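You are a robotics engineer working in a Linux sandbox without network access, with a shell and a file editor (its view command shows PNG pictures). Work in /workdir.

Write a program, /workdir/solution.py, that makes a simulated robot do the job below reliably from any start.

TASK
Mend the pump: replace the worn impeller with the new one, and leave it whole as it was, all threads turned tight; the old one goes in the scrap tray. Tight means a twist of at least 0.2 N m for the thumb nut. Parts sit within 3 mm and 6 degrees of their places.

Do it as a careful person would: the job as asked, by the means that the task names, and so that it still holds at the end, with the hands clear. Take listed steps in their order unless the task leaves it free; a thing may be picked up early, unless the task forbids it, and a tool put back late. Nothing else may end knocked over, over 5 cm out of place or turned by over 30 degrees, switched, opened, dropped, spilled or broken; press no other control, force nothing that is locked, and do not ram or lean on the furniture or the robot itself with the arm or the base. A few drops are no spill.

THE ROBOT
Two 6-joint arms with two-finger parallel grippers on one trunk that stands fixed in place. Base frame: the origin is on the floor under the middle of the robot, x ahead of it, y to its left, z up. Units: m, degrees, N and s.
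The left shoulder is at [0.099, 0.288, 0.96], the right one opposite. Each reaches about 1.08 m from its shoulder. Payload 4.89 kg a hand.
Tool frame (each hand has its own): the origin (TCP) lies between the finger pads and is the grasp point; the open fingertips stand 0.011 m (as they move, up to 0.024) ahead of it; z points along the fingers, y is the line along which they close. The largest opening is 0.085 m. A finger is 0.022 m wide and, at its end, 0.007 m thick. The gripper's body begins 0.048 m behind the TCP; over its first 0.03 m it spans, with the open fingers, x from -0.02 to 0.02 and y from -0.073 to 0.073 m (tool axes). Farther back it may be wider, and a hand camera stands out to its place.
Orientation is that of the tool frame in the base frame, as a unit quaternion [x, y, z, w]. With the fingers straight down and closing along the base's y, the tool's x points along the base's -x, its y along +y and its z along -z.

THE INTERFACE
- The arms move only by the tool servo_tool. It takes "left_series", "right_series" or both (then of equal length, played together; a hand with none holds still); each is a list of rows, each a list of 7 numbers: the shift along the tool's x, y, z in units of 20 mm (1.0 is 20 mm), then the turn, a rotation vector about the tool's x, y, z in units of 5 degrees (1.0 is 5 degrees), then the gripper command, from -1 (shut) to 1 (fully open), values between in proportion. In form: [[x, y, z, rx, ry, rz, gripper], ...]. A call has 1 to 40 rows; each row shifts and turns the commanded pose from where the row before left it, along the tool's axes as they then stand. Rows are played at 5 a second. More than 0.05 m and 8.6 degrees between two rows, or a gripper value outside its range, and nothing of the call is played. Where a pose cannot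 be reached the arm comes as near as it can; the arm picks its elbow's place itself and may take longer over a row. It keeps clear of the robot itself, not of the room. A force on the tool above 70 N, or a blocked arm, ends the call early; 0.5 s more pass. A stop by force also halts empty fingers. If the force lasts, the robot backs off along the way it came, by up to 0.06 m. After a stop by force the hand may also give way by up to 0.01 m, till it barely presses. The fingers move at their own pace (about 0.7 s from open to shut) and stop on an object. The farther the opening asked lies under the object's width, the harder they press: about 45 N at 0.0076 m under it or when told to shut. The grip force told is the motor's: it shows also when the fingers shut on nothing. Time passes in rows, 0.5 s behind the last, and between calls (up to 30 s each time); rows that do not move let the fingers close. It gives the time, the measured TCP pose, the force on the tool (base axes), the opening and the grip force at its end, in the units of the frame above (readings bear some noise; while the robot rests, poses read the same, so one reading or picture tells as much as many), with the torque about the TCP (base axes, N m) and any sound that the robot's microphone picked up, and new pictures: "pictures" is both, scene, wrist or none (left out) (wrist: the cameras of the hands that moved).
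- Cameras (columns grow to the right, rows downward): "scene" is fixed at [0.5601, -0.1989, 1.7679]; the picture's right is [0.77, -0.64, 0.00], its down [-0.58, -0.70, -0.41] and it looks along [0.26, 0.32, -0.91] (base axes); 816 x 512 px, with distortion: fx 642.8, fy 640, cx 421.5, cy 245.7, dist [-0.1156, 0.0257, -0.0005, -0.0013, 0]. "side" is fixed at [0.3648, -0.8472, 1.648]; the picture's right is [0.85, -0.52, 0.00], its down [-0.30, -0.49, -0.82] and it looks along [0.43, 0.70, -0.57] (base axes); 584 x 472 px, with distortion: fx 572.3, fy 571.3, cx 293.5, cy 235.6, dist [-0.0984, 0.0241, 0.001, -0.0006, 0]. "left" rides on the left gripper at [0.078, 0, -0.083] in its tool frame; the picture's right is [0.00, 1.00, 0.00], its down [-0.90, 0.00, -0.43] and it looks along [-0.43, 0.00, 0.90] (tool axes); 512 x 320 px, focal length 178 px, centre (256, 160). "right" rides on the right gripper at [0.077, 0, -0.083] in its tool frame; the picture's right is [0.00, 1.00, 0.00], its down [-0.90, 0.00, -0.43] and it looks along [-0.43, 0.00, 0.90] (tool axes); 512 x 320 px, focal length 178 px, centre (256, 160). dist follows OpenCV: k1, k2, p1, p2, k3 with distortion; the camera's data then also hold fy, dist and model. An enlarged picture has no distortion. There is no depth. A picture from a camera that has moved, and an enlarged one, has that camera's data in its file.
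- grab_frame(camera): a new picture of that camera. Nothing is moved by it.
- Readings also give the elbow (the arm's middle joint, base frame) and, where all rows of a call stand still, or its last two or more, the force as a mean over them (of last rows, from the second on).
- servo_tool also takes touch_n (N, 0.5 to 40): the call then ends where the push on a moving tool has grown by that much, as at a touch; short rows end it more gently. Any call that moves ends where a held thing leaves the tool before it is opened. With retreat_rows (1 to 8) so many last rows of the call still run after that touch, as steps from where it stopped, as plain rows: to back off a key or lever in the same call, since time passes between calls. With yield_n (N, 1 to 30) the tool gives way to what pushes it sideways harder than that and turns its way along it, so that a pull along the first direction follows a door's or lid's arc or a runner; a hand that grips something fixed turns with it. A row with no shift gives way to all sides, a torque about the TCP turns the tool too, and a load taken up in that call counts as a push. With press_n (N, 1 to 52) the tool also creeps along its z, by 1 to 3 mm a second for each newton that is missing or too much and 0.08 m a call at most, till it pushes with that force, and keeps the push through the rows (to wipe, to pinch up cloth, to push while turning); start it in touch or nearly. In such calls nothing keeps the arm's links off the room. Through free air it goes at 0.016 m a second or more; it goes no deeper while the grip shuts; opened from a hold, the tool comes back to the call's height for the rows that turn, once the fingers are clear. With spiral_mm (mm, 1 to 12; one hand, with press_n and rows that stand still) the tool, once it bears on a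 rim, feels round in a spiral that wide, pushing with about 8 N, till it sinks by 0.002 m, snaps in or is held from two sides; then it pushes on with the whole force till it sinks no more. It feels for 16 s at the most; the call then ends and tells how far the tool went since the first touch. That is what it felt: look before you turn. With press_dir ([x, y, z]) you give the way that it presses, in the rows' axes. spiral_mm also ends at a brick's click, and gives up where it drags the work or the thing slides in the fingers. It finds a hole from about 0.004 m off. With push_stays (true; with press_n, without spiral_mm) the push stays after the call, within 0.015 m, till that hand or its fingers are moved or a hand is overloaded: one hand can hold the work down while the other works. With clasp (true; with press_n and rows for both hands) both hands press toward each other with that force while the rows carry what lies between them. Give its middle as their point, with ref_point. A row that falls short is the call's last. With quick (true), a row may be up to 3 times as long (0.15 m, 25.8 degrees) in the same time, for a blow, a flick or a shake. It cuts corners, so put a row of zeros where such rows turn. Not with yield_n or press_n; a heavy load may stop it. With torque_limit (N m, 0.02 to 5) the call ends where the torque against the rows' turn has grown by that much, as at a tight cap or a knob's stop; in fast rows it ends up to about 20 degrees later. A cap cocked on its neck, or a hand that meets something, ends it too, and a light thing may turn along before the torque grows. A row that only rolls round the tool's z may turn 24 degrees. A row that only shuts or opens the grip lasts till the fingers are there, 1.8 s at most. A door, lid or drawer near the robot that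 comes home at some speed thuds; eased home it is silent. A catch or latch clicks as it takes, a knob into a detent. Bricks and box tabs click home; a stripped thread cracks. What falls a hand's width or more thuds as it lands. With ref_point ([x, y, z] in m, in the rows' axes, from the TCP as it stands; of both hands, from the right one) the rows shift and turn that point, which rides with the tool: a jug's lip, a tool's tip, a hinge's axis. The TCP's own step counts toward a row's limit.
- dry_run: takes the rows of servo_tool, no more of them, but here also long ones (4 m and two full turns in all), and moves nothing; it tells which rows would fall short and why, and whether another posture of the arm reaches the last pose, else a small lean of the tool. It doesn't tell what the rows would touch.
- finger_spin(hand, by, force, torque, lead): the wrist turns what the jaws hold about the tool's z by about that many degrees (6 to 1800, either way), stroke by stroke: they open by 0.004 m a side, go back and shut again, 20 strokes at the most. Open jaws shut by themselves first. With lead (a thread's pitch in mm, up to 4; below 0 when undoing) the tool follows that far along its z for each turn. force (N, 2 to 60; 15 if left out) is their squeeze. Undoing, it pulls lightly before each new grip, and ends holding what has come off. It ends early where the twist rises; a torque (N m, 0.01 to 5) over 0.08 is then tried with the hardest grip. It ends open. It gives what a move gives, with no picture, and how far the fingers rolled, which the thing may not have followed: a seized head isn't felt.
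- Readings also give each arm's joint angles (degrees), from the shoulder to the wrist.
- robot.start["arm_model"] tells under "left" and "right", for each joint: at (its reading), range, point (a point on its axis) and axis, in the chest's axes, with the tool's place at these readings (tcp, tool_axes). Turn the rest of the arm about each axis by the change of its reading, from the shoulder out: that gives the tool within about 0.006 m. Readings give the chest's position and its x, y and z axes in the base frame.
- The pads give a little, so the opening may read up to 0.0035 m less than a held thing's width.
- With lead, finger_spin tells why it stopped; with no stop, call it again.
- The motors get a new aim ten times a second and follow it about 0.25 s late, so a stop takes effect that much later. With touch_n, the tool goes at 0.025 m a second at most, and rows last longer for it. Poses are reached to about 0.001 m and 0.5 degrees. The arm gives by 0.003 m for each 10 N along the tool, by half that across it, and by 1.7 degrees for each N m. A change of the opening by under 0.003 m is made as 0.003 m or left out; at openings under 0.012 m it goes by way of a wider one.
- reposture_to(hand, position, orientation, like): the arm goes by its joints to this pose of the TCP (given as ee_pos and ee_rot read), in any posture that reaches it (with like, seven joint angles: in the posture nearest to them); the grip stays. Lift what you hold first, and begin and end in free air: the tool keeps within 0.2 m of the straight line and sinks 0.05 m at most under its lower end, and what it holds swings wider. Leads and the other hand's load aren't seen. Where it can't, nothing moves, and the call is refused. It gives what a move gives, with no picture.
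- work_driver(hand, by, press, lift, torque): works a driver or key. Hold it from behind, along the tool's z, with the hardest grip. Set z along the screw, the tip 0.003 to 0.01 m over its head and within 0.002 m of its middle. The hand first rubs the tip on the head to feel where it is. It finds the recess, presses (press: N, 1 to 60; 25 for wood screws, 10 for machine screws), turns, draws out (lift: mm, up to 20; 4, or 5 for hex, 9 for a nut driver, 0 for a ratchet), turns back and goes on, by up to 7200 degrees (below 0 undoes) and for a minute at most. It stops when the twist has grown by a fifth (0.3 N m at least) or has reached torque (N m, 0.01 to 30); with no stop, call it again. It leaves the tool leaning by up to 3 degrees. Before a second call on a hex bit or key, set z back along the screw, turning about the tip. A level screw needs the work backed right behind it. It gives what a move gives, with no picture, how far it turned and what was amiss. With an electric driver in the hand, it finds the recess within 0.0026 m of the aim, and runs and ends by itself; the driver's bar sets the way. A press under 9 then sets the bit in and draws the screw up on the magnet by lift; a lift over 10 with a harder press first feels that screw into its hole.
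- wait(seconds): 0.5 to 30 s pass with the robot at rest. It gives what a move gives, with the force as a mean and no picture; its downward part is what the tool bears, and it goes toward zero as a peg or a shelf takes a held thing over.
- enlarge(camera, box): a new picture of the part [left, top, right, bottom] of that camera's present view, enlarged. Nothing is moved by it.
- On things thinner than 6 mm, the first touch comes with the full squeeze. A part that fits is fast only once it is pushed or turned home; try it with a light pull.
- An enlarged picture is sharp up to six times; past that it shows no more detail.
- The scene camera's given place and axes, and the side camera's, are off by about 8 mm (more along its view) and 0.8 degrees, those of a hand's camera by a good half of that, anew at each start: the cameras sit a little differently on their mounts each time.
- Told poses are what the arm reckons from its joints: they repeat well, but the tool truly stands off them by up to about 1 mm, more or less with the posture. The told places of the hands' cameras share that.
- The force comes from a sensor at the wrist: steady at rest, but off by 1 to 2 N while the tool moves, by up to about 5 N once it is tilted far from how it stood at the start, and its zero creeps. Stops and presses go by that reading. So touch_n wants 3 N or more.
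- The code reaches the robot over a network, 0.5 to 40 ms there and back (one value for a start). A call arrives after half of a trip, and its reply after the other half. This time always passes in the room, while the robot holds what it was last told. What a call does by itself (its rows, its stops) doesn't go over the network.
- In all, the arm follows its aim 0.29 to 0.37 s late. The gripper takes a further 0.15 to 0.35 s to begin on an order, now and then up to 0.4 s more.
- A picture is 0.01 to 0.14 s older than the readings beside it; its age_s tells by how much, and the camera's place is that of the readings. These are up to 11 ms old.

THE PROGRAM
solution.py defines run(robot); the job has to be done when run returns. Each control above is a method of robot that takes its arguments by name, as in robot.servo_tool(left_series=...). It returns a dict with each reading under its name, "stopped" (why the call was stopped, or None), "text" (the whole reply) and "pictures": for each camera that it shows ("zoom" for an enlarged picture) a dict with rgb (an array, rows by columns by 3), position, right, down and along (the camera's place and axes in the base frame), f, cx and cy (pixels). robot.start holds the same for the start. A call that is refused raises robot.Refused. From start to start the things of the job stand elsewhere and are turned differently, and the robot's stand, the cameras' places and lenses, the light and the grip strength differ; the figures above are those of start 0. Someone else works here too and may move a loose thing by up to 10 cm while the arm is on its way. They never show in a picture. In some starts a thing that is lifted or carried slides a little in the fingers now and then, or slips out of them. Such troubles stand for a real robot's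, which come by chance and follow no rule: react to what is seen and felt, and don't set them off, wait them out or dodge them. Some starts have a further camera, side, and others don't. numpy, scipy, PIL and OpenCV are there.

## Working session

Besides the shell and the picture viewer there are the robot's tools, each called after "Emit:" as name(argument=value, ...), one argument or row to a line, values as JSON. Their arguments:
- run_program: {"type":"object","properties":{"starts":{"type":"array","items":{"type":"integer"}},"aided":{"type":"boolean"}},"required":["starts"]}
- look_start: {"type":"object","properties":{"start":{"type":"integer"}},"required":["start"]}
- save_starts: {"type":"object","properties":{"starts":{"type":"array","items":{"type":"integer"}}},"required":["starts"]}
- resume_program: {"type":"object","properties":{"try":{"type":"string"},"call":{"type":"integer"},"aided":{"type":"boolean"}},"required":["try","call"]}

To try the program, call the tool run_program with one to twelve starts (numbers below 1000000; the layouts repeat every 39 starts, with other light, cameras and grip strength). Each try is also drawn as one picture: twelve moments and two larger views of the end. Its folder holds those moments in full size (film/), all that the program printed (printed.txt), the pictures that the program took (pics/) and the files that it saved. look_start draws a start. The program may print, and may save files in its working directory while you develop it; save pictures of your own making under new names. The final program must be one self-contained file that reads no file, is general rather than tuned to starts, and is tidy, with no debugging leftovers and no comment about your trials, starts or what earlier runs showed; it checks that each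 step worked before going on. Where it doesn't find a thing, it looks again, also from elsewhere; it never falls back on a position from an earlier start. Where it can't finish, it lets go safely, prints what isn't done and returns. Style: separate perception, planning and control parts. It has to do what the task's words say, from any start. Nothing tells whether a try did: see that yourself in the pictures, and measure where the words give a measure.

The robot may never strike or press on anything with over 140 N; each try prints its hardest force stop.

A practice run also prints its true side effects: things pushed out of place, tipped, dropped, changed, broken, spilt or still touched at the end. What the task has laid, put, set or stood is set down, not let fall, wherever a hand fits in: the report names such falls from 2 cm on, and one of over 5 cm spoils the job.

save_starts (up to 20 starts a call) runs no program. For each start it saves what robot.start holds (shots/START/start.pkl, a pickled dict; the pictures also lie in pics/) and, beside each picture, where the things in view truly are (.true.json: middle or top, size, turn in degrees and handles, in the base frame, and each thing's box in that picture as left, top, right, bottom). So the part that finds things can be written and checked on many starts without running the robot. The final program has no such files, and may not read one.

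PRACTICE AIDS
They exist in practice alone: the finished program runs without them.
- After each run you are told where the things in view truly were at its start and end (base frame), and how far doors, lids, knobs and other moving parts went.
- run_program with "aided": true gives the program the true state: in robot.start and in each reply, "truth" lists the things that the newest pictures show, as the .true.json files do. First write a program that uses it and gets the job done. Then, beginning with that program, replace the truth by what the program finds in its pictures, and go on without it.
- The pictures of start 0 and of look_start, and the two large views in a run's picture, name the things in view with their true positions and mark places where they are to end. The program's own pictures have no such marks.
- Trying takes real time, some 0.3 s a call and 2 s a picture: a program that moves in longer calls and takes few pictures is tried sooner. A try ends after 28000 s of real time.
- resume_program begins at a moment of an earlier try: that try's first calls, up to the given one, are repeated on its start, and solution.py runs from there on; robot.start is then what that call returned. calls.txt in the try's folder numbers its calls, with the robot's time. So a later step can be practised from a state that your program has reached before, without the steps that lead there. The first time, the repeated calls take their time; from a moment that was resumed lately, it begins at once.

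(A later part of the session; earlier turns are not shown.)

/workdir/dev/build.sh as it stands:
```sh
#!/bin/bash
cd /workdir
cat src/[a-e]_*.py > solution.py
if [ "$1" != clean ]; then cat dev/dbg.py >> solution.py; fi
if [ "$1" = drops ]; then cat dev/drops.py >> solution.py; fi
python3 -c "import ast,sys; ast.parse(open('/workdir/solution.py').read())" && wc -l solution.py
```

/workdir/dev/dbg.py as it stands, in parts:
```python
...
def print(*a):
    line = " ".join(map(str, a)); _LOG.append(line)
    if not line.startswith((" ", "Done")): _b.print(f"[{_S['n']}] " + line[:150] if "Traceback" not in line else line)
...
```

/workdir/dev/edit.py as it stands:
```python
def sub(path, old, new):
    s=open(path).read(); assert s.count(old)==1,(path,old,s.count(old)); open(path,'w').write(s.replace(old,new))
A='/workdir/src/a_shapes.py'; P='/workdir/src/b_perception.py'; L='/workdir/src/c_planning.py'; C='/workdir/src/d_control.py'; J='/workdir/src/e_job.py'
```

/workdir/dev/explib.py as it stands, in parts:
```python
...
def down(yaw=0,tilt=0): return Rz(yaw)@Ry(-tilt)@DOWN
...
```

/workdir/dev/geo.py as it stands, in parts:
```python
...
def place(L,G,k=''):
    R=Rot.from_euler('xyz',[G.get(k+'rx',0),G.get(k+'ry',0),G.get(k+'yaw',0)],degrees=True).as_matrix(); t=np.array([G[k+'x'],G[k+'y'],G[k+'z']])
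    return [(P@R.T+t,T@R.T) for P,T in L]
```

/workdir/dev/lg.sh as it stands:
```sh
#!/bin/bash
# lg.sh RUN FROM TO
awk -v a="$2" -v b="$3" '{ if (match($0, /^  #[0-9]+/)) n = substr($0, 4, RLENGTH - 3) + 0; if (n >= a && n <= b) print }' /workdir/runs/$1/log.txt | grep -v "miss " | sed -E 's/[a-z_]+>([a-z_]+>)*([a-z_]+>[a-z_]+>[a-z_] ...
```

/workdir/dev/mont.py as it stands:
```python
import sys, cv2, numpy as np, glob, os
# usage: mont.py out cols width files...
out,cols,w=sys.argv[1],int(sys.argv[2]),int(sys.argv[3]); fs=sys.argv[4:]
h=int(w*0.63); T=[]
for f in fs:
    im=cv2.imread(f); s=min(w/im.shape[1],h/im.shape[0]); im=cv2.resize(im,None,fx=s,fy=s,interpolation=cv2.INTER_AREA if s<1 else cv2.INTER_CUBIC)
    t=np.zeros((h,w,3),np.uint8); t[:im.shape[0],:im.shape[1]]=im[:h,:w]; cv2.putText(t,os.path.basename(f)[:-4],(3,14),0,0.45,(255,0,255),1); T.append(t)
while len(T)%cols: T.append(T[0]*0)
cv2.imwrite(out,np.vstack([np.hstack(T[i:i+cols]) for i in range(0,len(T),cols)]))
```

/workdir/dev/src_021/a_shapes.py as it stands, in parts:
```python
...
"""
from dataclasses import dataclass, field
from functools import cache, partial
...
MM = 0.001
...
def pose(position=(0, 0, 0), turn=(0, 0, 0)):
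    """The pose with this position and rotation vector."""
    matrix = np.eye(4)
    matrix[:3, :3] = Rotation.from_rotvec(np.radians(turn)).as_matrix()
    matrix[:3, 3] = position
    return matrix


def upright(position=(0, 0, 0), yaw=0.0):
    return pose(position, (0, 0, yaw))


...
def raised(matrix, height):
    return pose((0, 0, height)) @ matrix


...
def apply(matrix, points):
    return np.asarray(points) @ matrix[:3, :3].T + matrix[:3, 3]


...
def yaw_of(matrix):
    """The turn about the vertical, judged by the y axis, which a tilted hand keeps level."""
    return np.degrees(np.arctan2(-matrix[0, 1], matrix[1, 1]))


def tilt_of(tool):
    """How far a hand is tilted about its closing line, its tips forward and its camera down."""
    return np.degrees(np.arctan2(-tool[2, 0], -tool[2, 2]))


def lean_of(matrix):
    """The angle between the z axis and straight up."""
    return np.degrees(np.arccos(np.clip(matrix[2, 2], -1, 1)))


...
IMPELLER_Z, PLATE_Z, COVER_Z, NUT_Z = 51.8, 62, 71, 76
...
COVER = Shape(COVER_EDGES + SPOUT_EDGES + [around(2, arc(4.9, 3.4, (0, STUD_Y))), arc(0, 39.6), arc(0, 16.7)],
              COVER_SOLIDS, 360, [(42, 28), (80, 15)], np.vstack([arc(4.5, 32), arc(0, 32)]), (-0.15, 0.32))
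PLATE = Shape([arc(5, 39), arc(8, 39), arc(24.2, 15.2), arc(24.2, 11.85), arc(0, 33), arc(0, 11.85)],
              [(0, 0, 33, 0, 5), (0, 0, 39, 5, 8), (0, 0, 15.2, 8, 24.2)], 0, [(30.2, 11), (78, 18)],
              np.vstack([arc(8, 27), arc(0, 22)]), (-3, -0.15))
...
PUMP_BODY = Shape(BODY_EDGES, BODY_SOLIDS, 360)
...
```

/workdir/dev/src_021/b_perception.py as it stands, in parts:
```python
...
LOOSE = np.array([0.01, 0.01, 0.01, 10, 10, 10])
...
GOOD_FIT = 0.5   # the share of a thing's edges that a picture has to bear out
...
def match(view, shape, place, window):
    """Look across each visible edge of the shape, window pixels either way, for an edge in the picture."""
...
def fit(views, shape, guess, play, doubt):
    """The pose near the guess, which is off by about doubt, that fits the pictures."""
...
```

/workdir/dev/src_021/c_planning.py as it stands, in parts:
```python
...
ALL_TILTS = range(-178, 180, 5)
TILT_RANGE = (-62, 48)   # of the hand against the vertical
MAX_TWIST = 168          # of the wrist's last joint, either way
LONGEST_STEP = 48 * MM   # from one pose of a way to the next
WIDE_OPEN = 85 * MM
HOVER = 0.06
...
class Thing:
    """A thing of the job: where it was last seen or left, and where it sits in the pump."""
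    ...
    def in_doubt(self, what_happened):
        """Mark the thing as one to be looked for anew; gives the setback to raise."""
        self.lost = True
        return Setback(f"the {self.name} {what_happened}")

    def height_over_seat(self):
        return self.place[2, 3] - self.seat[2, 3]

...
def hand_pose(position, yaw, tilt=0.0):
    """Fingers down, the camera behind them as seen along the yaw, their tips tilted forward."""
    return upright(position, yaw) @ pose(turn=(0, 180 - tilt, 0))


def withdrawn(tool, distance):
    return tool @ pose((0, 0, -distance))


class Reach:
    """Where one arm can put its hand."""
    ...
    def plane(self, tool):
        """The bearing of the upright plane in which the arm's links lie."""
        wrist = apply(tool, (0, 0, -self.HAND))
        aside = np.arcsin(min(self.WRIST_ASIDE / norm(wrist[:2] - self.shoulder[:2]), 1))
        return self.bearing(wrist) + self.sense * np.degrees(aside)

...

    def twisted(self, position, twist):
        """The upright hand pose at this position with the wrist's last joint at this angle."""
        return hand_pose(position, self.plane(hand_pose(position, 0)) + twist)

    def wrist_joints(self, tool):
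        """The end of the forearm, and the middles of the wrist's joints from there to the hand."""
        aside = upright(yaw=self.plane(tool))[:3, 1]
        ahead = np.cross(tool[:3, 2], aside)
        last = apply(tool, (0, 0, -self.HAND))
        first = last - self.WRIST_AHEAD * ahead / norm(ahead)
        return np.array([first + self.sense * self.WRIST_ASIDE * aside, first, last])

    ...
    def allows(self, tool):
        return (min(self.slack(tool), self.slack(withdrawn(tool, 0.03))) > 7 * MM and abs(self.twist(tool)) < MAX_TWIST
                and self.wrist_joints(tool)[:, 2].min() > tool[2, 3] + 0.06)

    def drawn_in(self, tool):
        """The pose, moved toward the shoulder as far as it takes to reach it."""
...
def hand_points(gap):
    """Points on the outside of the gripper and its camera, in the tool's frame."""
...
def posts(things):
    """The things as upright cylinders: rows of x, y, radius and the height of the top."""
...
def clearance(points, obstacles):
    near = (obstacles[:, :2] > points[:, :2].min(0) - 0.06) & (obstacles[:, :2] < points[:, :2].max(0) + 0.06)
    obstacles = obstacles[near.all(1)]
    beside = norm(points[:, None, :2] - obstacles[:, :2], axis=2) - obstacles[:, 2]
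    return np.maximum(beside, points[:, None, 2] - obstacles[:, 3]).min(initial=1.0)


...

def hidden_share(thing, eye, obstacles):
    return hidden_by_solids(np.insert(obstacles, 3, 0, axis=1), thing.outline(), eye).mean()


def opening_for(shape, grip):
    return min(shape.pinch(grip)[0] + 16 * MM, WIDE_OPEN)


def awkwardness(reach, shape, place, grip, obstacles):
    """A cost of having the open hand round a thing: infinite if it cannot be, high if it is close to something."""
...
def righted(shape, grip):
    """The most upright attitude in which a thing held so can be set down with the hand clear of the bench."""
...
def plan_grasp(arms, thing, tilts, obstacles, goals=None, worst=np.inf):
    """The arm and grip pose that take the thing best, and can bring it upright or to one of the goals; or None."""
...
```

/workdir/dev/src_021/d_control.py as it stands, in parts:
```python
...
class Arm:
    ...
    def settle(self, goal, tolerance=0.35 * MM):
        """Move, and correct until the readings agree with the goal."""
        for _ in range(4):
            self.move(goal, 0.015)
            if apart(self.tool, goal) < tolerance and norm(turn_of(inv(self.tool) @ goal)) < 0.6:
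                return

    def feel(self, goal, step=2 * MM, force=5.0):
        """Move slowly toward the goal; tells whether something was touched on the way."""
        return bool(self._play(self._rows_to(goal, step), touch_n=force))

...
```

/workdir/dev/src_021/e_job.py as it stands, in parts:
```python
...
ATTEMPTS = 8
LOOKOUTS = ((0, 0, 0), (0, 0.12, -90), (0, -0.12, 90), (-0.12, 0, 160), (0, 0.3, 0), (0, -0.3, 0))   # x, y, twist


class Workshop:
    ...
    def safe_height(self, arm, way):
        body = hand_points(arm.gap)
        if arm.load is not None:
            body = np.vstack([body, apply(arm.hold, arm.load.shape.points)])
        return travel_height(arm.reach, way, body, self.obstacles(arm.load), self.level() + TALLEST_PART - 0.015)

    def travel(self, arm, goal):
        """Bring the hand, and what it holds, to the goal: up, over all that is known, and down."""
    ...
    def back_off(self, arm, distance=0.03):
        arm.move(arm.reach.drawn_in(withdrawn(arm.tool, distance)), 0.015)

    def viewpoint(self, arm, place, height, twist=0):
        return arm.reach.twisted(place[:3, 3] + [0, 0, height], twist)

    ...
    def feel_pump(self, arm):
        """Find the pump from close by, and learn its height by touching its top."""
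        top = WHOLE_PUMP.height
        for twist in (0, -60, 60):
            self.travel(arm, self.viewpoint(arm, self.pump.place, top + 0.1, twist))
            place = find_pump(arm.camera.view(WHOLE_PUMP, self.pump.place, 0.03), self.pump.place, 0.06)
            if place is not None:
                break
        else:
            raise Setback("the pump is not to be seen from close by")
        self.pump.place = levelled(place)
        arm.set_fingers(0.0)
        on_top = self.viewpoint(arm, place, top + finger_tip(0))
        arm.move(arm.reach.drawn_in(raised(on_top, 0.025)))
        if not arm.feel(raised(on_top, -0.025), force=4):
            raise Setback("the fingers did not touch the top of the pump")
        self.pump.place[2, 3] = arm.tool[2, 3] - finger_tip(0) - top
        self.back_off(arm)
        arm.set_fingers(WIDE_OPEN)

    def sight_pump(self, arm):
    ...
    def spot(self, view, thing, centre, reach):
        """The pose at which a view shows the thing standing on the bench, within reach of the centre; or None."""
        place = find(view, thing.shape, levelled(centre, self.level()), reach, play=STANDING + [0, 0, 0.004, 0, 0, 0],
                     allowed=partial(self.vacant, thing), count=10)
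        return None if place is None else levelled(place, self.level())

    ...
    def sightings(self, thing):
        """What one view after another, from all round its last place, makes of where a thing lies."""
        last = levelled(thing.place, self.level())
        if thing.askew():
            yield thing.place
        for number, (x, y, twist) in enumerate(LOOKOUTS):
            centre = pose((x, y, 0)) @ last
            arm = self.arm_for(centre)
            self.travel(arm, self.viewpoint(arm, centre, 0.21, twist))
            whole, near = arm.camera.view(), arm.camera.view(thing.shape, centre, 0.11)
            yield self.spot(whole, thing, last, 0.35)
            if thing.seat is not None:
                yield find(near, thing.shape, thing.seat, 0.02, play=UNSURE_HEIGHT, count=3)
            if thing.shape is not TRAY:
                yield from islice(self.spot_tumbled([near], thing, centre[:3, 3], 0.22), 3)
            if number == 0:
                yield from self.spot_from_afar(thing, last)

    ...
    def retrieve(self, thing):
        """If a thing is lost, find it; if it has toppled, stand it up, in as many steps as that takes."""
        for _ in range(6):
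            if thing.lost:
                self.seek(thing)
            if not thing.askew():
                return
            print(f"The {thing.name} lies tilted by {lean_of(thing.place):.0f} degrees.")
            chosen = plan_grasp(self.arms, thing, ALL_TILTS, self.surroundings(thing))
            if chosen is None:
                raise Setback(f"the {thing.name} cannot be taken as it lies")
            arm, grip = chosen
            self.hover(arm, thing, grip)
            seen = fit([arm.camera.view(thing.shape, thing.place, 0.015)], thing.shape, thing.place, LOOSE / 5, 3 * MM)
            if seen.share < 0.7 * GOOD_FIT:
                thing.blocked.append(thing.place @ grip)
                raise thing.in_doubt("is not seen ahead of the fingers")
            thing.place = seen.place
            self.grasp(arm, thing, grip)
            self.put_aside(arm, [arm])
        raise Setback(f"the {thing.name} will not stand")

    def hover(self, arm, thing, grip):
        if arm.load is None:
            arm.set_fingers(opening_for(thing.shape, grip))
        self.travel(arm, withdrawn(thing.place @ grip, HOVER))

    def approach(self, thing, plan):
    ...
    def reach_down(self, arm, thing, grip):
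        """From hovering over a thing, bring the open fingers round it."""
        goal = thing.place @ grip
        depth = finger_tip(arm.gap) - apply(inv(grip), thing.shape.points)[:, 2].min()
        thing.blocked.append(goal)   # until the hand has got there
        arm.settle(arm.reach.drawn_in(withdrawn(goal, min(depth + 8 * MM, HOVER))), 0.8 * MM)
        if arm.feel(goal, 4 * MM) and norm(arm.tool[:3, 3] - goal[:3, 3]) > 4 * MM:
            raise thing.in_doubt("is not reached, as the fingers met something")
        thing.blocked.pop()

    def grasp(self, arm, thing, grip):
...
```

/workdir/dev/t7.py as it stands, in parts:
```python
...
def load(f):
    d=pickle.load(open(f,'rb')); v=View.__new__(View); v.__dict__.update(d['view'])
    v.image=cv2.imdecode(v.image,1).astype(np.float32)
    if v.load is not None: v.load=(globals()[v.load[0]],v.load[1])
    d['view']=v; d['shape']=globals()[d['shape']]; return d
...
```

```bash
cd /workdir/dev; export OMP_NUM_THREADS=1 OPENBLAS_NUM_THREADS=1; cat > e22.py <<'EOF'
from edit import *
sub(A,'from dataclasses import','from contextlib import suppress\nfrom dataclasses import')
sub(L,'''MAX_TWIST = 168          # of the wrist's last joint, either way
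''','''MAX_TWIST = 168          # of the wrist's last joint, either way
MAX_FOLD = 30            # of the hand toward its own forearm
''')
sub(L,'''    def twisted(self, position, twist):
''','''    def fold(self, tool):
        """How far the hand points out of the arm's plane, toward the side on which the forearm lies."""
        return self.sense * np.degrees(np.arcsin(tool[:3, 2] @ upright(yaw=self.plane(tool))[:3, 1]))

    def twisted(self, position, twist):
''')
sub(L,'''                and self.wrist_joints(tool)[:, 2].min() > tool[2, 3] + 0.06)
''','''                and self.fold(tool) < MAX_FOLD and self.wrist_joints(tool)[:, 2].min() > tool[2, 3] + 0.06)
''')
sub(L,'''def hidden_share(''','''def lookouts(last, pump):
    """Where to look for a lost thing, and with which twist of the wrist: round its last place, then along the bench."""
    near = [(pose((x, y, 0)) @ last, twist)
            for x, y, twist in ((0, 0, 0), (0, 0.12, -90), (0, -0.12, 90), (-0.12, 0, 160))]
    return near + [(upright((pump[0, 3] + x, last[1, 3] + y, last[2, 3])), 0)
                   for y in (0.3, -0.3, 0) for x in (0, -0.16)]


def hidden_share(''')
sub(J,'''LOOKOUTS = ((0, 0, 0), (0, 0.12, -90), (0, -0.12, 90), (-0.12, 0, 160), (0, 0.3, 0), (0, -0.3, 0))   # x, y, twist
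''','')
sub(J,'''        for number, (x, y, twist) in enumerate(LOOKOUTS):
            centre = pose((x, y, 0)) @ last
''','''        for number, (centre, twist) in enumerate(lookouts(last, self.pump.place)):
''')
sub(J,"yield self.spot(whole, thing, last, 0.35)","yield self.spot(whole, thing, centre, 0.35)")
sub(J,'''    def viewpoint(self''','''    def straighten(self, arm):
        """Lift a tilted hand over all that is known, and turn its fingers straight down."""
        if abs(tilt_of(arm.tool)) > 5:
            goal = hand_pose(arm.tool[:3, 3], yaw_of(arm.tool))
            self.travel(arm, raised(goal, max(0.0, self.safe_height(arm, [arm.tool, goal]) - goal[2, 3])))

    def viewpoint(self''')
sub(J,'''        self.back_off(arm)
        if arm.load is not None:
''','''        with suppress(Setback):
            self.back_off(arm)
        self.straighten(arm)
        if arm.load is not None:
''')
EOF
python3 e22.py; python3 names.py | grep -v "unused local"; python3 t23.py | cut -c1-130; cat > t28.py <<'EOF'
exec(open('/workdir/dev/t_common.py').read())
start=pickle.load(open('/workdir/shots/9/start.pkl','rb'))
r=Reach(start,'left')
for p,y,t in (((.8556,.0902,.807),-135,-60),((.8178,.0533,.783),-135,-60.3),((.8182,.0532,.7936),-134.1,-59.9),((.8168,.0526,.7943),-134.1,-59.8)):
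    print(r.fold(hand_pose(p,y,t)))
import re
for side in ('left','right'):
    r=Reach(start,side); out=[]
    for f in glob.glob('/workdir/runs/02[01]_*/log.txt')+glob.glob('/workdir/runs/018_*/log.txt'):
        for l in open(f):
            m=re.match(r'  #(\d+) t\d+ '+side[0]+r' .*?p\[(.*?)\] yaw(\S+) lean(\S+) ',l)
            if m and float(m[4])<150:
                p=np.array(m[2].split(),float)/1000
                out.append((round(abs(r.fold(hand_pose(p,float(m[3]),180-float(m[4]))))),f[14:25],m[1],'SHORT' if 'out of reach' in l else ''))
    print(side,sorted(o for o in out if o[1]!='021_start48')[-8:])
EOF
python3 t28.py; grep -h -o "out of reach.\{0,110\}" ../runs/0{18,19,20,21}_*/log.txt | sed -E 's/[0-9]+(\.[0-9]+)?/N/g' | sort | uniq -c; grep -c "out of reach" ../runs/0{18,19,20,21}_*/log.txt | grep -v ":0"
```

```text
unused run
NUT lean 42 at [0.81 0.33] left tilt -20 roll 1 low 6.8 -> lean 0 tilt 22 low 6.4 cost 0.0 (0.4s)
NUT lean 42 at [0.77 0.09] left tilt -20 roll 2 low 6.5 -> lean 0 tilt 22 low 6.4 cost 0.0 (0.4s)
NUT lean 42 at [ 0.82 -0.09] right tilt 19 roll 1 low 7.1 -> lean 0 tilt -23 low 6.4 cost inf (0.4s)
NUT lean 42 at [0.77 0.25] left tilt 19 roll 1 low 7.0 -> lean 0 tilt -23 low 6.4 cost 0.0 (0.4s)
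NUT lean 90 at [0.73 0.08] left tilt -48 roll -1 low 1.9 -> lean 0 tilt 42 low 6.1 cost 0.0 (0.4s)
NUT lean 90 at [0.87 0.03] left tilt 42 roll 2 low 1.7 -> lean 0 tilt -48 low 6.0 cost 0.2 (0.4s)
NUT lean 90 at [0.91 0.23] left tilt 42 roll 0 low 2.5 -> lean 0 tilt -48 low 6.0 cost 0.2 (0.4s)
NUT lean 90 at [0.74 0.34] left tilt 42 roll -2 low 1.8 -> lean 0 tilt -48 low 6.0 cost 0.2 (0.4s)
NUT lean 180 at [0.84 0.25] left tilt 42 roll -0 low 2.6 -> lean 78 tilt -60 low 0.8 cost 0.3 (0.4s)
NUT lean 180 at [0.71 0.14] left tilt 42 roll 0 low 2.6 -> lean 78 tilt -60 low 0.8 cost 0.3 (0.4s)
NUT lean 180 at [0.84 0.28] left tilt 42 roll -0 low 2.6 -> lean 78 tilt -60 low 0.8 cost 0.3 (0.4s)
NUT lean 180 at [0.88 0.13] left tilt 42 roll -0 low 2.6 -> lean 78 tilt -60 low 0.8 cost 0.3 (0.4s)
NEW_IMPELLER lean 128 at [0.73 0.27] right tilt 35 roll 1 low 16.8 -> lean 32 tilt -61 low 4.8 cost inf (0.4s)
NEW_IMPELLER lean 128 at [0.74 0.26] left tilt 35 roll 1 low 19.4 -> lean 32 tilt -61 low 4.8 cost 0.3 (0.4s)
NEW_IMPELLER lean 128 at [0.89 0.29] left tilt 31 roll -12 low 9.5 -> lean 38 tilt -60 low 6.8 cost 0.3 (0.4s)
NEW_IMPELLER lean 128 at [ 0.76 -0.1 ] right tilt 35 roll 1 low 16.9 -> lean 32 tilt -61 low 4.8 cost inf (0.4s)
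NEW_IMPELLER lean 180 at [0.88 0.03] right tilt 47 roll 0 low 6.8 -> lean 72 tilt -61 low 15.2 cost inf (0.4s)
NEW_IMPELLER lean 180 at [0.88 0.33] left tilt 47 roll 0 low 6.8 -> lean 72 tilt -61 low 15.3 cost 0.3 (0.4s)
NEW_IMPELLER lean 180 at [0.9  0.09] right tilt 47 roll -0 low 6.8 -> lean 72 tilt -61 low 15.2 cost inf (0.4s)
NEW_IMPELLER lean 180 at [0.85 0.31] left tilt 47 roll -0 low 6.8 -> lean 72 tilt -61 low 15.3 cost 0.3 (0.4s)
PLATE lean 29 at [0.85 0.01] right tilt 16 roll -1 low 25.8 -> lean 0 tilt -13 low 13.0 cost inf (0.4s)
PLATE lean 29 at [ 0.88 -0.07] right tilt -12 roll -0 low 27.1 -> lean 0 tilt 17 low 13.0 cost inf (0.4s)
PLATE lean 29 at [0.78 0.04] right tilt 16 roll 0 low 25.9 -> lean 0 tilt -13 low 13.0 cost inf (0.4s)
PLATE lean 29 at [ 0.79 -0.1 ] left tilt 16 roll -1 low 25.6 -> lean 0 tilt -13 low 13.0 cost 0.0 (0.4s)
PLATE lean 180 at [0.72 0.18] left tilt -58 roll 0 low 7.7 -> lean 74 tilt 48 low 10.0 cost 0.0 (0.4s)
PLATE lean 180 at [0.84 0.09] left tilt -58 roll -0 low 7.7 -> lean 74 tilt 48 low 10.1 cost 0.0 (0.4s)
PLATE lean 180 at [0.88 0.05] left tilt -58 roll 0 low 7.7 -> lean 76 tilt 46 low 14.6 cost 0.0 (0.4s)
PLATE lean 180 at [0.92 0.01] left tilt -58 roll 0 low 7.7 -> lean 76 tilt 46 low 14.6 cost 0.0 (0.5s)
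COVER lean 138 at [0.76 0.24] right tilt -56 roll 0 low 8.1 -> lean 36 tilt 46 low 38.2 cost inf (0.0s)
COVER lean 138 at [0.73 0.07] left tilt -51 roll 0 low 8.8 -> lean 40 tilt 47 low 36.2 cost 0.0 (0.0s)
COVER lean 138 at [0.85 0.11] left tilt 47 roll -42 low 4.5 -> lean 72 tilt -61 low 54.7 cost 0.3 (0.0s)
COVER lean 138 at [0.88 0.23] left tilt -56 roll 0 low 8.1 -> lean 36 tilt 46 low 38.2 cost 0.0 (0.0s)
COVER lean 180 at [0.8  0.07] left tilt 47 roll 0 low 20.9 -> lean 72 tilt -61 low 54.7 cost 0.3 (0.0s)
COVER lean 180 at [0.74 0.03] right tilt 47 roll 0 low 20.9 -> lean 72 tilt -61 low 54.7 cost inf (0.0s)
COVER lean 180 at [0.77 0.16] right tilt 47 roll -0 low 20.9 -> lean 72 tilt -61 low 54.7 cost inf (0.0s)
COVER lean 180 at [0.87 0.26] left tilt 47 roll -0 low 20.9 -> lean 72 tilt -61 low 54.7 cost 0.3 (0.0s)
55.37712128139928
57.26314969342291
57.25062298004984
57.18811585120165
left [(62, '021_start49', '97', ''), (62, '021_start49', '98', ''), (62, '021_start56', '119', ''), (62, '021_start56', '120', ''), (62, '021_start56', '121', ''), (62, '021_start56', '143', ''), (62, '021_start56', '144', ''), (62, '021_start56', '145', '')]
right [(53, '020_start46', '382', ''), (59, '020_start47', '266', ''), (59, '020_start47', '267', ''), (60, '020_start47', '260', ''), (60, '020_start47', '261', ''), (60, '020_start47', '263', ''), (60, '020_start47', '264', ''), (60, '020_start47', '265', '')]
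     30 out of reach, approached as far as the arm can: row N (row N: the arm would meet the robot's body; short by N m and N.
../runs/021_start48/log.txt:30
```

```bash
cd /workdir; sed -i 's/^MAX_FOLD = 30 /MAX_FOLD = 45 /' src/c_planning.py; grep -n "^MAX_FOLD" src/c_planning.py; cp -r src dev/src_022; dev/build.sh drops
```

```text
9:MAX_FOLD = 45            # of the hand toward its own forearm
1862 solution.py
```

Emit:
run_program(
  starts=[48,51,54,55,57,58],
  aided=true,
)

```text
start 48: the program ran to its end; ended at 1064 s after 557 calls; force stops 0; side effects: none; picture: runs/022_start48/film.png
truly, at the start (base frame, m): new impeller middle [0.897, 0.02, 0.739], turned -52.0 degrees; inlet plate middle [0.885, 0.26, 0.799], turned -90.0 degrees; pump cover middle [0.879, 0.26, 0.821], turned -90.0 degrees; thumb nut middle [0.885, 0.32, 0.809], turned -90.0 degrees; thumb nut middle [0.885, 0.2, 0.809], turned -90.0 degrees; scrap tray top [0.905, -0.18, 0.729], turned -90.0 degrees
truly, at the end (base frame, m): new impeller middle [0.885, 0.26, 0.791], turned 0.0 degrees; inlet plate middle [0.885, 0.26, 0.799], turned -122.0 degrees; pump cover middle [0.879, 0.259, 0.821], turned -90.0 degrees; thumb nut middle [0.885, 0.32, 0.81], turned 107.0 degrees; thumb nut middle [0.885, 0.2, 0.809], turned -41.0 degrees; worn impeller middle [0.901, -0.181, 0.743], turned 180.0 degrees; scrap tray top [0.905, -0.18, 0.729], turned -90.0 degrees
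[71] Setback: the first nut was let go for the test.
[73] Looking for the first nut.
[88] The first nut lies tilted by 90 degrees.
[151] Setback: the second nut was let go for the test.
[153] Looking for the second nut.
[177] Setback: the cover was let go for the test.
[181] Looking for the cover.
[238] Setback: the worn impeller was let go for the test.
[240] Looking for the worn impeller.
[280] Setback: the new impeller was let go for the test.
[282] Looking for the new impeller.
[321] Setback: the inlet plate was let go for the test.
[325] Looking for the inlet plate.
[338] The inlet plate lies tilted by 177 degrees.
[354] Looking for the inlet plate.
[412] Setback: the first nut slipped out of the fingers.
[414] Looking for the first nut.
[557] sim 1063.7 real 1872 calls 557

start 51: the program ran to its end; ended at 1402 s after 748 calls; force stops 0; side effects: none; picture: runs/022_start51/film.png
truly, at the start (base frame, m): new impeller middle [0.945, -0.057, 0.739], turned 136.0 degrees; pump cover middle [0.829, 0.06, 0.821], turned -90.0 degrees; thumb nut middle [0.835, 0.12, 0.809], turned -90.0 degrees; thumb nut middle [0.835, 0.0, 0.809], turned -90.0 degrees; scrap tray top [0.83, -0.286, 0.729], turned 155.0 degrees; scrap tray middle [0.83, -0.286, 0.737], turned 155.0 degrees
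truly, at the end (base frame, m): new impeller middle [0.835, 0.06, 0.791], turned 90.0 degrees; inlet plate middle [0.835, 0.06, 0.799], turned -170.0 degrees; pump cover middle [0.829, 0.059, 0.821], turned -90.0 degrees; thumb nut middle [0.835, 0.12, 0.81], turned 46.0 degrees; thumb nut middle [0.835, 0.0, 0.809], turned -37.0 degrees; worn impeller middle [0.83, -0.286, 0.743], turned -99.0 degrees; scrap tray top [0.83, -0.286, 0.729], turned 155.0 degrees
[70] Setback: the first nut slipped out of the fingers.
[72] Looking for the first nut.
[125] Setback: the second nut was let go for the test.
[129] Looking for the second nut.
[134] The second nut lies tilted by 43 degrees.
[222] Setback: the worn impeller was let go for the test.
[226] Looking for the worn impeller.
[260] Setback: the new impeller was let go for the test.
[262] Looking for the new impeller.
[314] Setback: the inlet plate was let go for the test.
[316] Looking for the inlet plate.
[327] The inlet plate lies tilted by 177 degrees.
[335] Setback: the inlet plate is not seen between the fingers.
[338] Looking for the inlet plate.
[342] The inlet plate lies tilted by 180 degrees.
[356] Setback: the inlet plate slipped out of the fingers.
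[360] Looking for the inlet plate.
[406] Setback: the cover was let go for the test.
[408] Looking for the cover.
[418] The cover lies tilted by 6 degrees.
[468] Setback: the first nut was let go for the test.
[470] Looking for the first nut.
[480] The first nut lies tilted by 180 degrees.
[498] Looking for the first nut.
[505] The first nut lies tilted by 90 degrees.
[516] Setback: the first nut slipped out of the fingers.
[520] Looking for the first nut.
[532] The first nut lies tilted by 43 degrees.
[562] Setback: the first nut slipped out of the fingers.
[564] Looking for the first nut.
[573] The first nut lies tilted by 42 degrees.
[600] Setback: the first nut slipped out of the fingers.
[602] Looking for the first nut.
[748] sim 1402.4 real 2327 calls 748

start 54: the program ran to its end; ended at 1219 s after 619 calls; force stops 0; side effects: none; picture: runs/022_start54/film.png
truly, at the start (base frame, m): new impeller middle [0.827, -0.163, 0.739], turned -77.0 degrees; pump cover middle [0.829, 0.11, 0.821], turned -90.0 degrees; thumb nut middle [0.835, 0.17, 0.809], turned -90.0 degrees; thumb nut middle [0.835, 0.05, 0.809], turned -90.0 degrees; scrap tray top [0.855, -0.33, 0.729], turned -90.0 degrees
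truly, at the end (base frame, m): pump cover middle [0.829, 0.11, 0.821], turned -90.0 degrees; thumb nut middle [0.835, 0.17, 0.81], turned 38.0 degrees; thumb nut middle [0.835, 0.05, 0.809], turned -173.0 degrees; worn impeller middle [0.857, -0.331, 0.743], turned -180.0 degrees; scrap tray top [0.855, -0.33, 0.729], turned -90.0 degrees
[71] Setback: the first nut was let go for the test.
[73] Looking for the first nut.
[84] The first nut lies tilted by 180 degrees.
[102] Looking for the first nut.
[109] The first nut lies tilted by 90 degrees.
[126] Looking for the first nut.
[196] Setback: the cover was let go for the test.
[200] Looking for the cover.
[217] Setback: the inlet plate was let go for the test.
[219] Looking for the inlet plate.
[241] Setback: the worn impeller was let go for the test.
[243] Looking for the worn impeller.
[284] Setback: the new impeller was let go for the test.
[286] Looking for the new impeller.
[408] Setback: the second nut was let go for the test.
[410] Looking for the second nut.
[433] Setback: the second nut slipped out of the fingers.
[435] Looking for the second nut.
[501] The second nut lies tilted by 93 degrees.
[619] sim 1219.3 real 2109 calls 619

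start 55: the program ran to its end; ended at 919 s after 483 calls; force stops 0; side effects: none; picture: runs/022_start55/film.png
truly, at the start (base frame, m): new impeller middle [0.852, 0.006, 0.739], turned -39.0 degrees; pump cover middle [0.829, 0.16, 0.821], turned -90.0 degrees; thumb nut middle [0.835, 0.22, 0.809], turned -90.0 degrees; thumb nut middle [0.835, 0.1, 0.809], turned -90.0 degrees; scrap tray top [0.855, -0.28, 0.729], turned -90.0 degrees
truly, at the end (base frame, m): new impeller middle [0.835, 0.16, 0.791], turned 0.0 degrees; inlet plate middle [0.835, 0.16, 0.799], turned -51.0 degrees; pump cover middle [0.784, 0.025, 0.758], turned 171.0 degrees; thumb nut middle [0.804, 0.312, 0.733], turned 90.0 degrees; thumb nut middle [0.86, 0.361, 0.733], turned 137.0 degrees; worn impeller middle [0.854, -0.283, 0.743], turned -90.0 degrees; scrap tray top [0.855, -0.28, 0.729], turned -90.0 degrees
[71] Setback: the first nut was let go for the test.
[75] Looking for the first nut.
[123] Setback: the second nut slipped out of the fingers.
[125] Looking for the second nut.
[146] Setback: the second nut was let go for the test.
[150] Looking for the second nut.
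[162] The second nut lies tilted by 180 degrees.
[180] Looking for the second nut.
[187] The second nut lies tilted by 90 degrees.
[203] Looking for the second nut.
[279] Setback: the worn impeller was let go for the test.
[281] Looking for the worn impeller.
[321] Setback: the new impeller was let go for the test.
[325] Looking for the new impeller.
[390] Setback: the inlet plate was let go for the test.
[394] Looking for the inlet plate.
[429] Setback: the cover was let go for the test.
[431] Looking for the cover.
[441] The cover lies tilted by 126 degrees.
[444] Setback: the left hand ran into something.
[447] The cover lies tilted by 126 degrees.
[450] Setback: the left hand ran into something.
[453] The cover lies tilted by 126 degrees.
[455] Setback: the left hand ran into something.
[458] The cover lies tilted by 126 degrees.
[461] Setback: the left hand ran into something.
[464] The cover lies tilted by 126 degrees.
[467] Setback: the left hand ran into something.
[470] The cover lies tilted by 126 degrees.
[473] Setback: the left hand ran into something.
[476] The cover lies tilted by 126 degrees.
[479] Setback: the left hand ran into something.
[479] Giving up, as there were too many setbacks. Not done: fit the cover; make sure of the inlet plate; start the first nut; screw down the second nut; scr
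[483] sim 918.9 real 1567 calls 483

start 57: the program ran to its end; ended at 3136 s after 1235 calls; force stops 0; side effects: pump nut1 on the floor; picture: runs/022_start57/film.png
truly, at the start (base frame, m): new impeller middle [0.678, -0.129, 0.739], turned -117.0 degrees; pump cover middle [0.829, 0.16, 0.821], turned -90.0 degrees; thumb nut middle [0.835, 0.22, 0.809], turned -90.0 degrees; thumb nut middle [0.835, 0.1, 0.809], turned -90.0 degrees; scrap tray top [0.855, -0.28, 0.729], turned -90.0 degrees
truly, at the end (base frame, m): pump cover middle [0.828, 0.16, 0.821], turned -90.0 degrees; thumb nut middle [0.835, 0.22, 0.811], turned -106.0 degrees; thumb nut middle [0.093, 0.443, 0.008], turned -126.0 degrees; worn impeller middle [0.854, -0.279, 0.743], turned -180.0 degrees; scrap tray top [0.855, -0.28, 0.729], turned -90.0 degrees
[71] Setback: the first nut was let go for the test.
[75] Looking for the first nut.
[80] The first nut lies tilted by 43 degrees.
[219] Setback: the worn impeller was let go for the test.
[221] Looking for the worn impeller.
[260] Setback: the new impeller was let go for the test.
[262] Looking for the new impeller.
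[305] Setback: the inlet plate was let go for the test.
[309] Looking for the inlet plate.
[322] The inlet plate lies tilted by 178 degrees.
[338] Looking for the inlet plate.
[377] Setback: the cover was let go for the test.
[381] Looking for the cover.
[387] The cover lies tilted by 16 degrees.
[431] Setback: the first nut slipped out of the fingers.
[433] Looking for the first nut.
[491] Setback: the second nut was let go for the test.
[493] Looking for the second nut.
[597] Setback: the second nut is not to be found.
[598] Looking for the second nut.
[699] Setback: the second nut is not to be found.
[700] Looking for the second nut.
[805] Setback: the second nut is not to be found.
[806] Looking for the second nut.
[908] Setback: the second nut is not to be found.
[909] Looking for the second nut.
[1022] Setback: the second nut is not to be found.
[1023] Looking for the second nut.
[1132] Setback: the second nut is not to be found.
[1133] Looking for the second nut.
[1233] Setback: the second nut is not to be found.
[1233] Giving up, as there were too many setbacks. Not done: screw down the second nut; screw down the first nut; tighten both nuts.
[1235] sim 3135.9 real 4980 calls 1235

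start 58: the program ran to its end; ended at 1103 s after 581 calls; force stops 0; side effects: none; picture: runs/022_start58/film.png
truly, at the start (base frame, m): new impeller middle [0.946, 0.032, 0.739], turned 170.0 degrees; pump cover middle [0.879, 0.26, 0.821], turned -90.0 degrees; thumb nut middle [0.885, 0.32, 0.809], turned -90.0 degrees; thumb nut middle [0.885, 0.2, 0.809], turned -90.0 degrees; scrap tray top [0.812, 0.046, 0.729], turned -94.0 degrees
truly, at the end (base frame, m): new impeller middle [0.885, 0.26, 0.791], turned -90.0 degrees; inlet plate middle [0.885, 0.26, 0.799], turned -76.0 degrees; pump cover middle [0.879, 0.26, 0.821], turned -90.0 degrees; thumb nut middle [0.885, 0.32, 0.81], turned -100.0 degrees; thumb nut middle [0.885, 0.2, 0.809], turned 101.0 degrees; worn impeller middle [0.813, 0.046, 0.743], turned -113.0 degrees; scrap tray top [0.812, 0.046, 0.729], turned -94.0 degrees
[71] Setback: the first nut was let go for the test.
[75] Looking for the first nut.
[88] The first nut lies tilted by 43 degrees.
[149] Setback: the second nut was let go for the test.
[153] Looking for the second nut.
[202] The second nut lies tilted by 90 degrees.
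[234] Setback: the cover was let go for the test.
[238] Looking for the cover.
[244] The cover lies tilted by 7 degrees.
[295] Setback: the worn impeller was let go for the test.
[297] Looking for the worn impeller.
[335] Setback: the new impeller was let go for the test.
[337] Looking for the new impeller.
[373] Setback: the inlet plate was let go for the test.
[375] Looking for the inlet plate.
[383] The inlet plate lies tilted by 17 degrees.
[581] sim 1102.6 real 1887 calls 581
```

```bash
cd /workdir; dev/lg.sh 022_start55 437 456 250 | grep -v "find \|grab_frame\|enlarge" | cut -c1-230; python3 dev/mont.py dev/m.png 2 600 $(ls runs/022_start55/o44*tumbled* runs/022_start55/o43*tumbled* | tail -2)
```

```text
  #437 t819 l 2r  p[786.8  30.5 825.3] yaw21.0 lean179.9 j7 40 gap85.1 F[-0.2 -0.4  1.1] Tz0.020 inspect>travel>move
  #439 t820 l 2r  p[786.8  30.6 830.9] yaw21.0 lean179.9 j7 40 gap85.1 F[ 0.1 -0.4  0.1] Tz0.000 inspect>travel>move
  #440 t823 l 11r  p[786.7  30.6 830.9] yaw-58.7 lean179.8 j7 -40 gap85.1 F[ 0.2  0.1 -0.1] Tz-0.010 inspect>travel>move
    tumbled COVER 4 places -> (([786.3,  27.9, 753.8]), 'lean', 126, [0.28, -0.76, -0.59]) share [0.73, 0.62] (23.9s)
The cover lies tilted by 126 degrees.
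  #442 t848 l 3r  p[786.6  30.6 872.5] yaw-58.5 lean179.8 j7 -40 gap85.1 F[-0.5 -0.6  0.2] Tz-0.010 hover>travel>move
  #443 t855 l 31r  p[803.6  72.9 872.3] yaw141.8 lean143.6 j7 141 gap85.1 F[ 0.  -0.6  1. ] Tz0.010 hover>travel>move
  #444 t856 l 3r  p[816.4  79.5 834.4] yaw142.6 lean145.9 j7 143 gap83.2 F[ 2.  21.4 27.4] Tz0.390 hover>travel>move
Setback: the left hand ran into something.
  #445 t858 l 5r  p[817.6  95.4 859.7] yaw142.5 lean145.7 j7 142 gap85.1 F[ 0.1 -1.3  0.8] Tz-0.050 recover>back_off>move
  #446 t859 l 2r  p[817.5  95.3 864.1] yaw142.5 lean145.7 j7 142 gap85.1 F[ 0.6 -1.1  0.5] Tz-0.060 straighten>travel>move
  #447 t861 l 6r  p[817.9  95.3 865.2] yaw142.6 lean179.8 j7 156 gap85.1 F[ 0.2 -0.4  0.6] Tz-0.010 straighten>travel>move
The cover lies tilted by 126 degrees.
  #448 t862 l 2r  p[818.1  95.3 872.5] yaw142.6 lean179.8 j7 156 gap85.1 F[-0.3 -0.6  0.1] Tz-0.010 hover>travel>move
  #449 t864 l 6r  p[802.9  72.9 872.6] yaw142.2 lean144.0 j7 142 gap85.1 F[ 0.5 -0.7  0.8] Tz-0.020 hover>travel>move
  #450 t866 l 3r  p[815.8  74.6 833.7] yaw142.3 lean145.5 j7 143 gap82.1 F[ 2.1 11.9 27.5] Tz0.190 hover>travel>move
Setback: the left hand ran into something.
  #451 t867 l 4r  p[817.2  90.4 857.8] yaw142.0 lean145.1 j7 141 gap85.1 F[ 0.2 -0.7  0.9] Tz-0.010 recover>back_off>move
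  #452 t868 l 2r  p[814.4  91.4 871.6] yaw142.0 lean145.1 j7 141 gap85.1 F[ 0.9 -0.9  1. ] Tz-0.060 straighten>travel>move
  #453 t870 l 6r  p[817.2  90.1 871.4] yaw142.1 lean179.8 j7 156 gap85.1 F[-0.3 -0.1  0. ] Tz0.010 straighten>travel>move
The cover lies tilted by 126 degrees.
  #454 t872 l 6r  p[804.2  72.7 872.6] yaw141.9 lean143.7 j7 141 gap85.1 F[ 0.3 -1.1  1.9] Tz-0.040 hover>travel>move
  #455 t874 l 3r  p[816.3  79.4 834.5] yaw142.7 lean146.0 j7 143 gap83.2 F[ 1.8 23.4 28.2] Tz0.470 hover>travel>move
Setback: the left hand ran into something.
  #456 t875 l 5r  p[817.3  95.5 859. ] yaw142.7 lean145.8 j7 142 gap85.1 F[-0.1 -1.3  0.9] Tz-0.040 recover>back_off>move
```

```bash
cd /workdir; for r in "509 516" "553 562" "592 600"; do dev/lg.sh 022_start51 $r 250 | grep -v "grab_frame\|enlarge" | cut -c1-200; echo; done
```

```text
    retrieve NUT [-0.5 -0.5 -0.4 -0.3  0.  -0.8] share 0.78
  #510 t939 l 4r  p[793.1 195.2 778.1] yaw-92.6 lean162.8 j7 -80 gap42.3 F[0.8 0.  0.2] Tz0.030 reach_down>settle>move
  #511 t941 l 7r {'touch_n': 5.0} p[793.7 202.9 754.3] yaw-93.2 lean162.8 j7 -81 gap42.3 F[ 0.6 -0.4 -0.1] Tz0.020 grasp>reach_down>feel
    grasp NUT [-0.1  0.   0.4 -0.6  0.  -0.1] share 0.69
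  #513 t942 l 1r  p[793.6 202.9 754.2] yaw-93.2 lean162.8 j7 -81 gap25.9 F[ 0.6 -0.4 -0.2] Tz0.030 grasp>shut_on>set_fingers
  #514 t944 l 5r {'touch_n': 15} p[794.2 203.1 777.2] yaw-93.2 lean162.8 j7 -81 gap25.9 F[ 0.7 -0.1 -1.2] Tz0.010 grasp>lift>feel
  #515 t945 l 3r  p[793.8 203.1 811.1] yaw-93.2 lean162.8 j7 -81 gap25.9 F[ 0.9  0.  -1.2] Tz0.020 bring_over>travel>move
  #516 t949 l 21r  p[796.7 219.  810.9] yaw-6.8 lean142.1 j7 -2 gap0.0 F[ 2.6 -0.1 -0.4] Tz-0.080 bring_over>travel>move STOP row 19 (left hand): the held thing left the tool
Setback: the first nut slipped out of the fingers.

  #553 t1018 r 15r  p[ 481.3 -519.8 1041.4] yaw-31.3 lean179.8 j7 0 gap42.0 F[0.6 0.  0.2] Tz0.020 rest>travel>move
  #554 t1023 l 20r  p[ 782.  -107.5  812. ] yaw-73.9 lean179.6 j7 -46 gap42.7 F[ 1.3 -0.6 -0.2] Tz0.000 hover>travel>move
    find NUT guess [ 783.9 -106.5  724.5    0.     0.   -88.7] -> [ 784.6 -107.1  724.5    0.     0.   -88.7] share 0.92 (0.1s)
  #556 t1024 l 4r  p[ 783.1 -107.1  771.3] yaw-73.7 lean179.8 j7 -46 gap42.7 F[ 1.4 -0.2 -0.1] Tz0.020 reach_down>settle>move
  #557 t1025 l 2r  p[ 784.1 -107.5  771.7] yaw-73.7 lean179.8 j7 -46 gap42.7 F[ 1.3 -0.5 -0.1] Tz0.010 reach_down>settle>move
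  #558 t1027 l 5r {'touch_n': 5.0} p[ 783.7 -107.7  752.8] yaw-73.7 lean179.8 j7 -46 gap42.7 F[ 1.2 -0.3  0.1] Tz0.020 grasp>reach_down>feel
    grasp NUT [-0.3  0.1 -0.   0.3 -0.1  0. ] share 0.95
  #560 t1029 l 1r  p[ 783.7 -107.7  752.7] yaw-73.7 lean179.8 j7 -46 gap25.9 F[ 1.1 -0.2  0.2] Tz0.020 grasp>shut_on>set_fingers
  #561 t1031 l 5r {'touch_n': 15} p[ 783.7 -109.1  776.6] yaw-73.7 lean179.8 j7 -46 gap25.9 F[ 1.3 -0.5 -0.7] Tz0.000 grasp>lift>feel
  #562 t1032 l 5r  p[ 783.3 -109.   885.3] yaw-73.7 lean179.7 j7 -46 gap0.0 F[ 1.5  0.2 -0.4] Tz0.000 bring_over>travel>move STOP row 4 (left hand): the held thing left the tool
Setback: the first nut slipped out of the fingers.

  #592 t1101 r 15r  p[ 480.7 -518.8 1042.9] yaw-31.7 lean179.7 j7 1 gap42.7 F[0.1 0.5 0.3] Tz0.010 rest>travel>move
  #593 t1106 l 20r  p[ 801.3 -109.6  842. ] yaw-33.7 lean179.9 j7 -7 gap42.7 F[ 1.6 -0.1  0. ] Tz0.040 hover>travel>move
  #594 t1107 l 2r  p[ 803.2 -110.2  814.7] yaw-33.6 lean179.9 j7 -7 gap42.7 F[1.3 0.1 0.1] Tz0.020 hover>travel>move
    find NUT guess [ 803.6 -110.5  724.5    0.     0.   -18.7] -> [ 804.1 -110.6  724.5    0.    -0.   -18.7] share 0.89 (0.1s)
  #596 t1108 l 4r  p[ 803.6 -111.   772.6] yaw-33.6 lean179.9 j7 -7 gap42.7 F[ 1.4 -0.4  0.4] Tz0.040 reach_down>settle>move
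  #597 t1110 l 5r {'touch_n': 5.0} p[ 803.7 -110.8  753.7] yaw-33.6 lean179.9 j7 -7 gap42.7 F[ 1.6 -0.3  0. ] Tz0.040 grasp>reach_down>feel
    grasp NUT [-0.3 -0.3  0.1  0.2  0.7 -0. ] share 0.97
  #599 t1112 l 1r  p[ 803.7 -110.9  753.7] yaw-33.6 lean179.9 j7 -7 gap26.9 F[ 1.5 -0.2 -0.1] Tz0.040 grasp>shut_on>set_fingers
  #600 t1113 l 5r {'touch_n': 15} p[ 803.6 -111.3  774.6] yaw-33.6 lean179.7 j7 -7 gap0.0 F[ 1.6 -0.2 -0.2] Tz0.010 grasp>lift>feel STOP row 5 (left hand): the held thing left the tool
Setback: the first nut slipped out of the fingers.
```

View /workdir/dev/m.png

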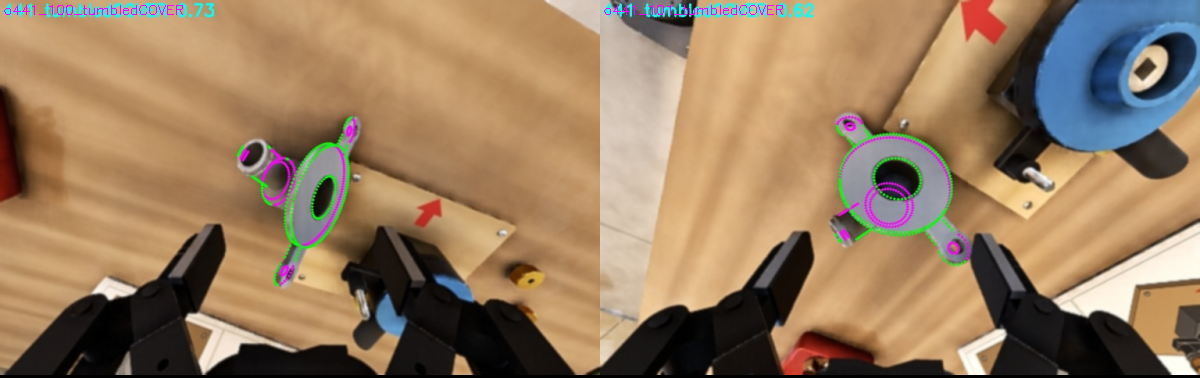

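```bash
cd /workdir/dev; cat > e23.py <<'EOF'
from edit import *
sub(A,'from contextlib import suppress','from contextlib import contextmanager, suppress')
sub(L,'''    def height_over_seat(self):
''','''    @contextmanager
    def reached_for(self, grip):
        """If what is done meanwhile ends in a setback, the grip counts as blocked."""
        self.blocked.append(self.place @ grip)
        yield
        self.blocked.pop()

    def height_over_seat(self):
''')
sub(J,'''            self.hover(arm, thing, grip)
            seen = fit([arm.camera.view(thing.shape, thing.place, 0.015)], thing.shape, thing.place, LOOSE / 5, 3 * MM)
            if seen.share < 0.7 * GOOD_FIT:
                thing.blocked.append(thing.place @ grip)
                raise thing.in_doubt("is not seen ahead of the fingers")
            thing.place = seen.place
''','''            self.hover(arm, thing, grip)
            with thing.reached_for(grip):
                view = arm.camera.view(thing.shape, thing.place, 0.015)
                seen = fit([view], thing.shape, thing.place, LOOSE / 5, 3 * MM)
                if seen.share < 0.7 * GOOD_FIT:
                    raise thing.in_doubt("is not seen ahead of the fingers")
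            thing.place = seen.place
''')
sub(J,'''        self.travel(arm, withdrawn(thing.place @ grip, HOVER))
''','''        with thing.reached_for(grip):
            self.travel(arm, withdrawn(thing.place @ grip, HOVER))
''')
sub(J,'''        thing.blocked.append(goal)   # until the hand has got there
        arm.settle(arm.reach.drawn_in(withdrawn(goal, min(depth + 8 * MM, HOVER))), 0.8 * MM)
        if arm.feel(goal, 4 * MM) and norm(arm.tool[:3, 3] - goal[:3, 3]) > 4 * MM:
            raise thing.in_doubt("is not reached, as the fingers met something")
        thing.blocked.pop()
''','''        with thing.reached_for(grip):
            arm.settle(arm.reach.drawn_in(withdrawn(goal, min(depth + 8 * MM, HOVER))), 0.8 * MM)
            if arm.feel(goal, 4 * MM) and norm(arm.tool[:3, 3] - goal[:3, 3]) > 4 * MM:
                raise thing.in_doubt("is not reached, as the fingers met something")
''')
EOF
python3 e23.py; python3 names.py | grep -v "unused local"; cat > t29.py <<'EOF'
from t7 import *
start=pickle.load(open('/workdir/shots/16/start.pkl','rb'))
class A: pass
arms=[]
for s in ('left','right'):
    a=A(); a.reach=Reach(start,s); a.side=s; arms.append(a)
pump=upright((.835,.16,.7246))
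ob=posts([Thing('p',PUMP_BODY,pump),Thing('pl',PLATE,raised(pump,PLATE_Z*MM))])
th=Thing('c',COVER,load(sorted(glob.glob('/workdir/runs/022_start55/v441_*'))[0])['result'])
for k in range(6):
    arm,grip=plan_grasp(arms,th,ALL_TILTS,ob); tool=th.place@grip
    b=hand_points(opening_for(COVER,grip))
    print(f"{arm.side[0]} yaw {yaw_of(tool):.0f} tilt {tilt_of(tool):.0f} roll {np.degrees(np.arcsin(tool[2,1])):.0f} griptilt {tilt_of(grip):.0f} clear {1000*clearance(apply(tool,b[b[:,2]>-.01]),ob):.0f}/{1000*clearance(apply(tool,b[b[:,2]<=-.01]),ob):.0f}/{1000*clearance(apply(withdrawn(tool,.06),b),ob):.0f} low {1000*(apply(tool,b)[:,2].min()-.7246):.0f} awk {awkwardness(arm.reach,COVER,th.place,grip,ob):.1f} -> lean {lean_of(righted(COVER,grip)):.0f}")
    th.blocked.append(tool)
EOF
OMP_NUM_THREADS=1 python3 t29.py
```

```text
unused run
l yaw 142 tilt 8 roll 35 griptilt -128 clear 1/-4/-6 low 9 awk 7.9 -> lean 68
l yaw -38 tilt -9 roll -35 griptilt 127 clear 0/-4/-6 low 8 awk 7.2 -> lean 80
r yaw 81 tilt 48 roll -34 griptilt -88 clear 33/1000/1000 low -9 awk 15.6 -> lean 28
l yaw 142 tilt 8 roll 35 griptilt -128 clear 1/-4/-6 low 9 awk 7.9 -> lean 68
l yaw -38 tilt -9 roll -35 griptilt 127 clear 0/-4/-6 low 8 awk 7.2 -> lean 80
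r yaw 81 tilt 48 roll -34 griptilt -88 clear 33/1000/1000 low -9 awk 15.6 -> lean 28
```

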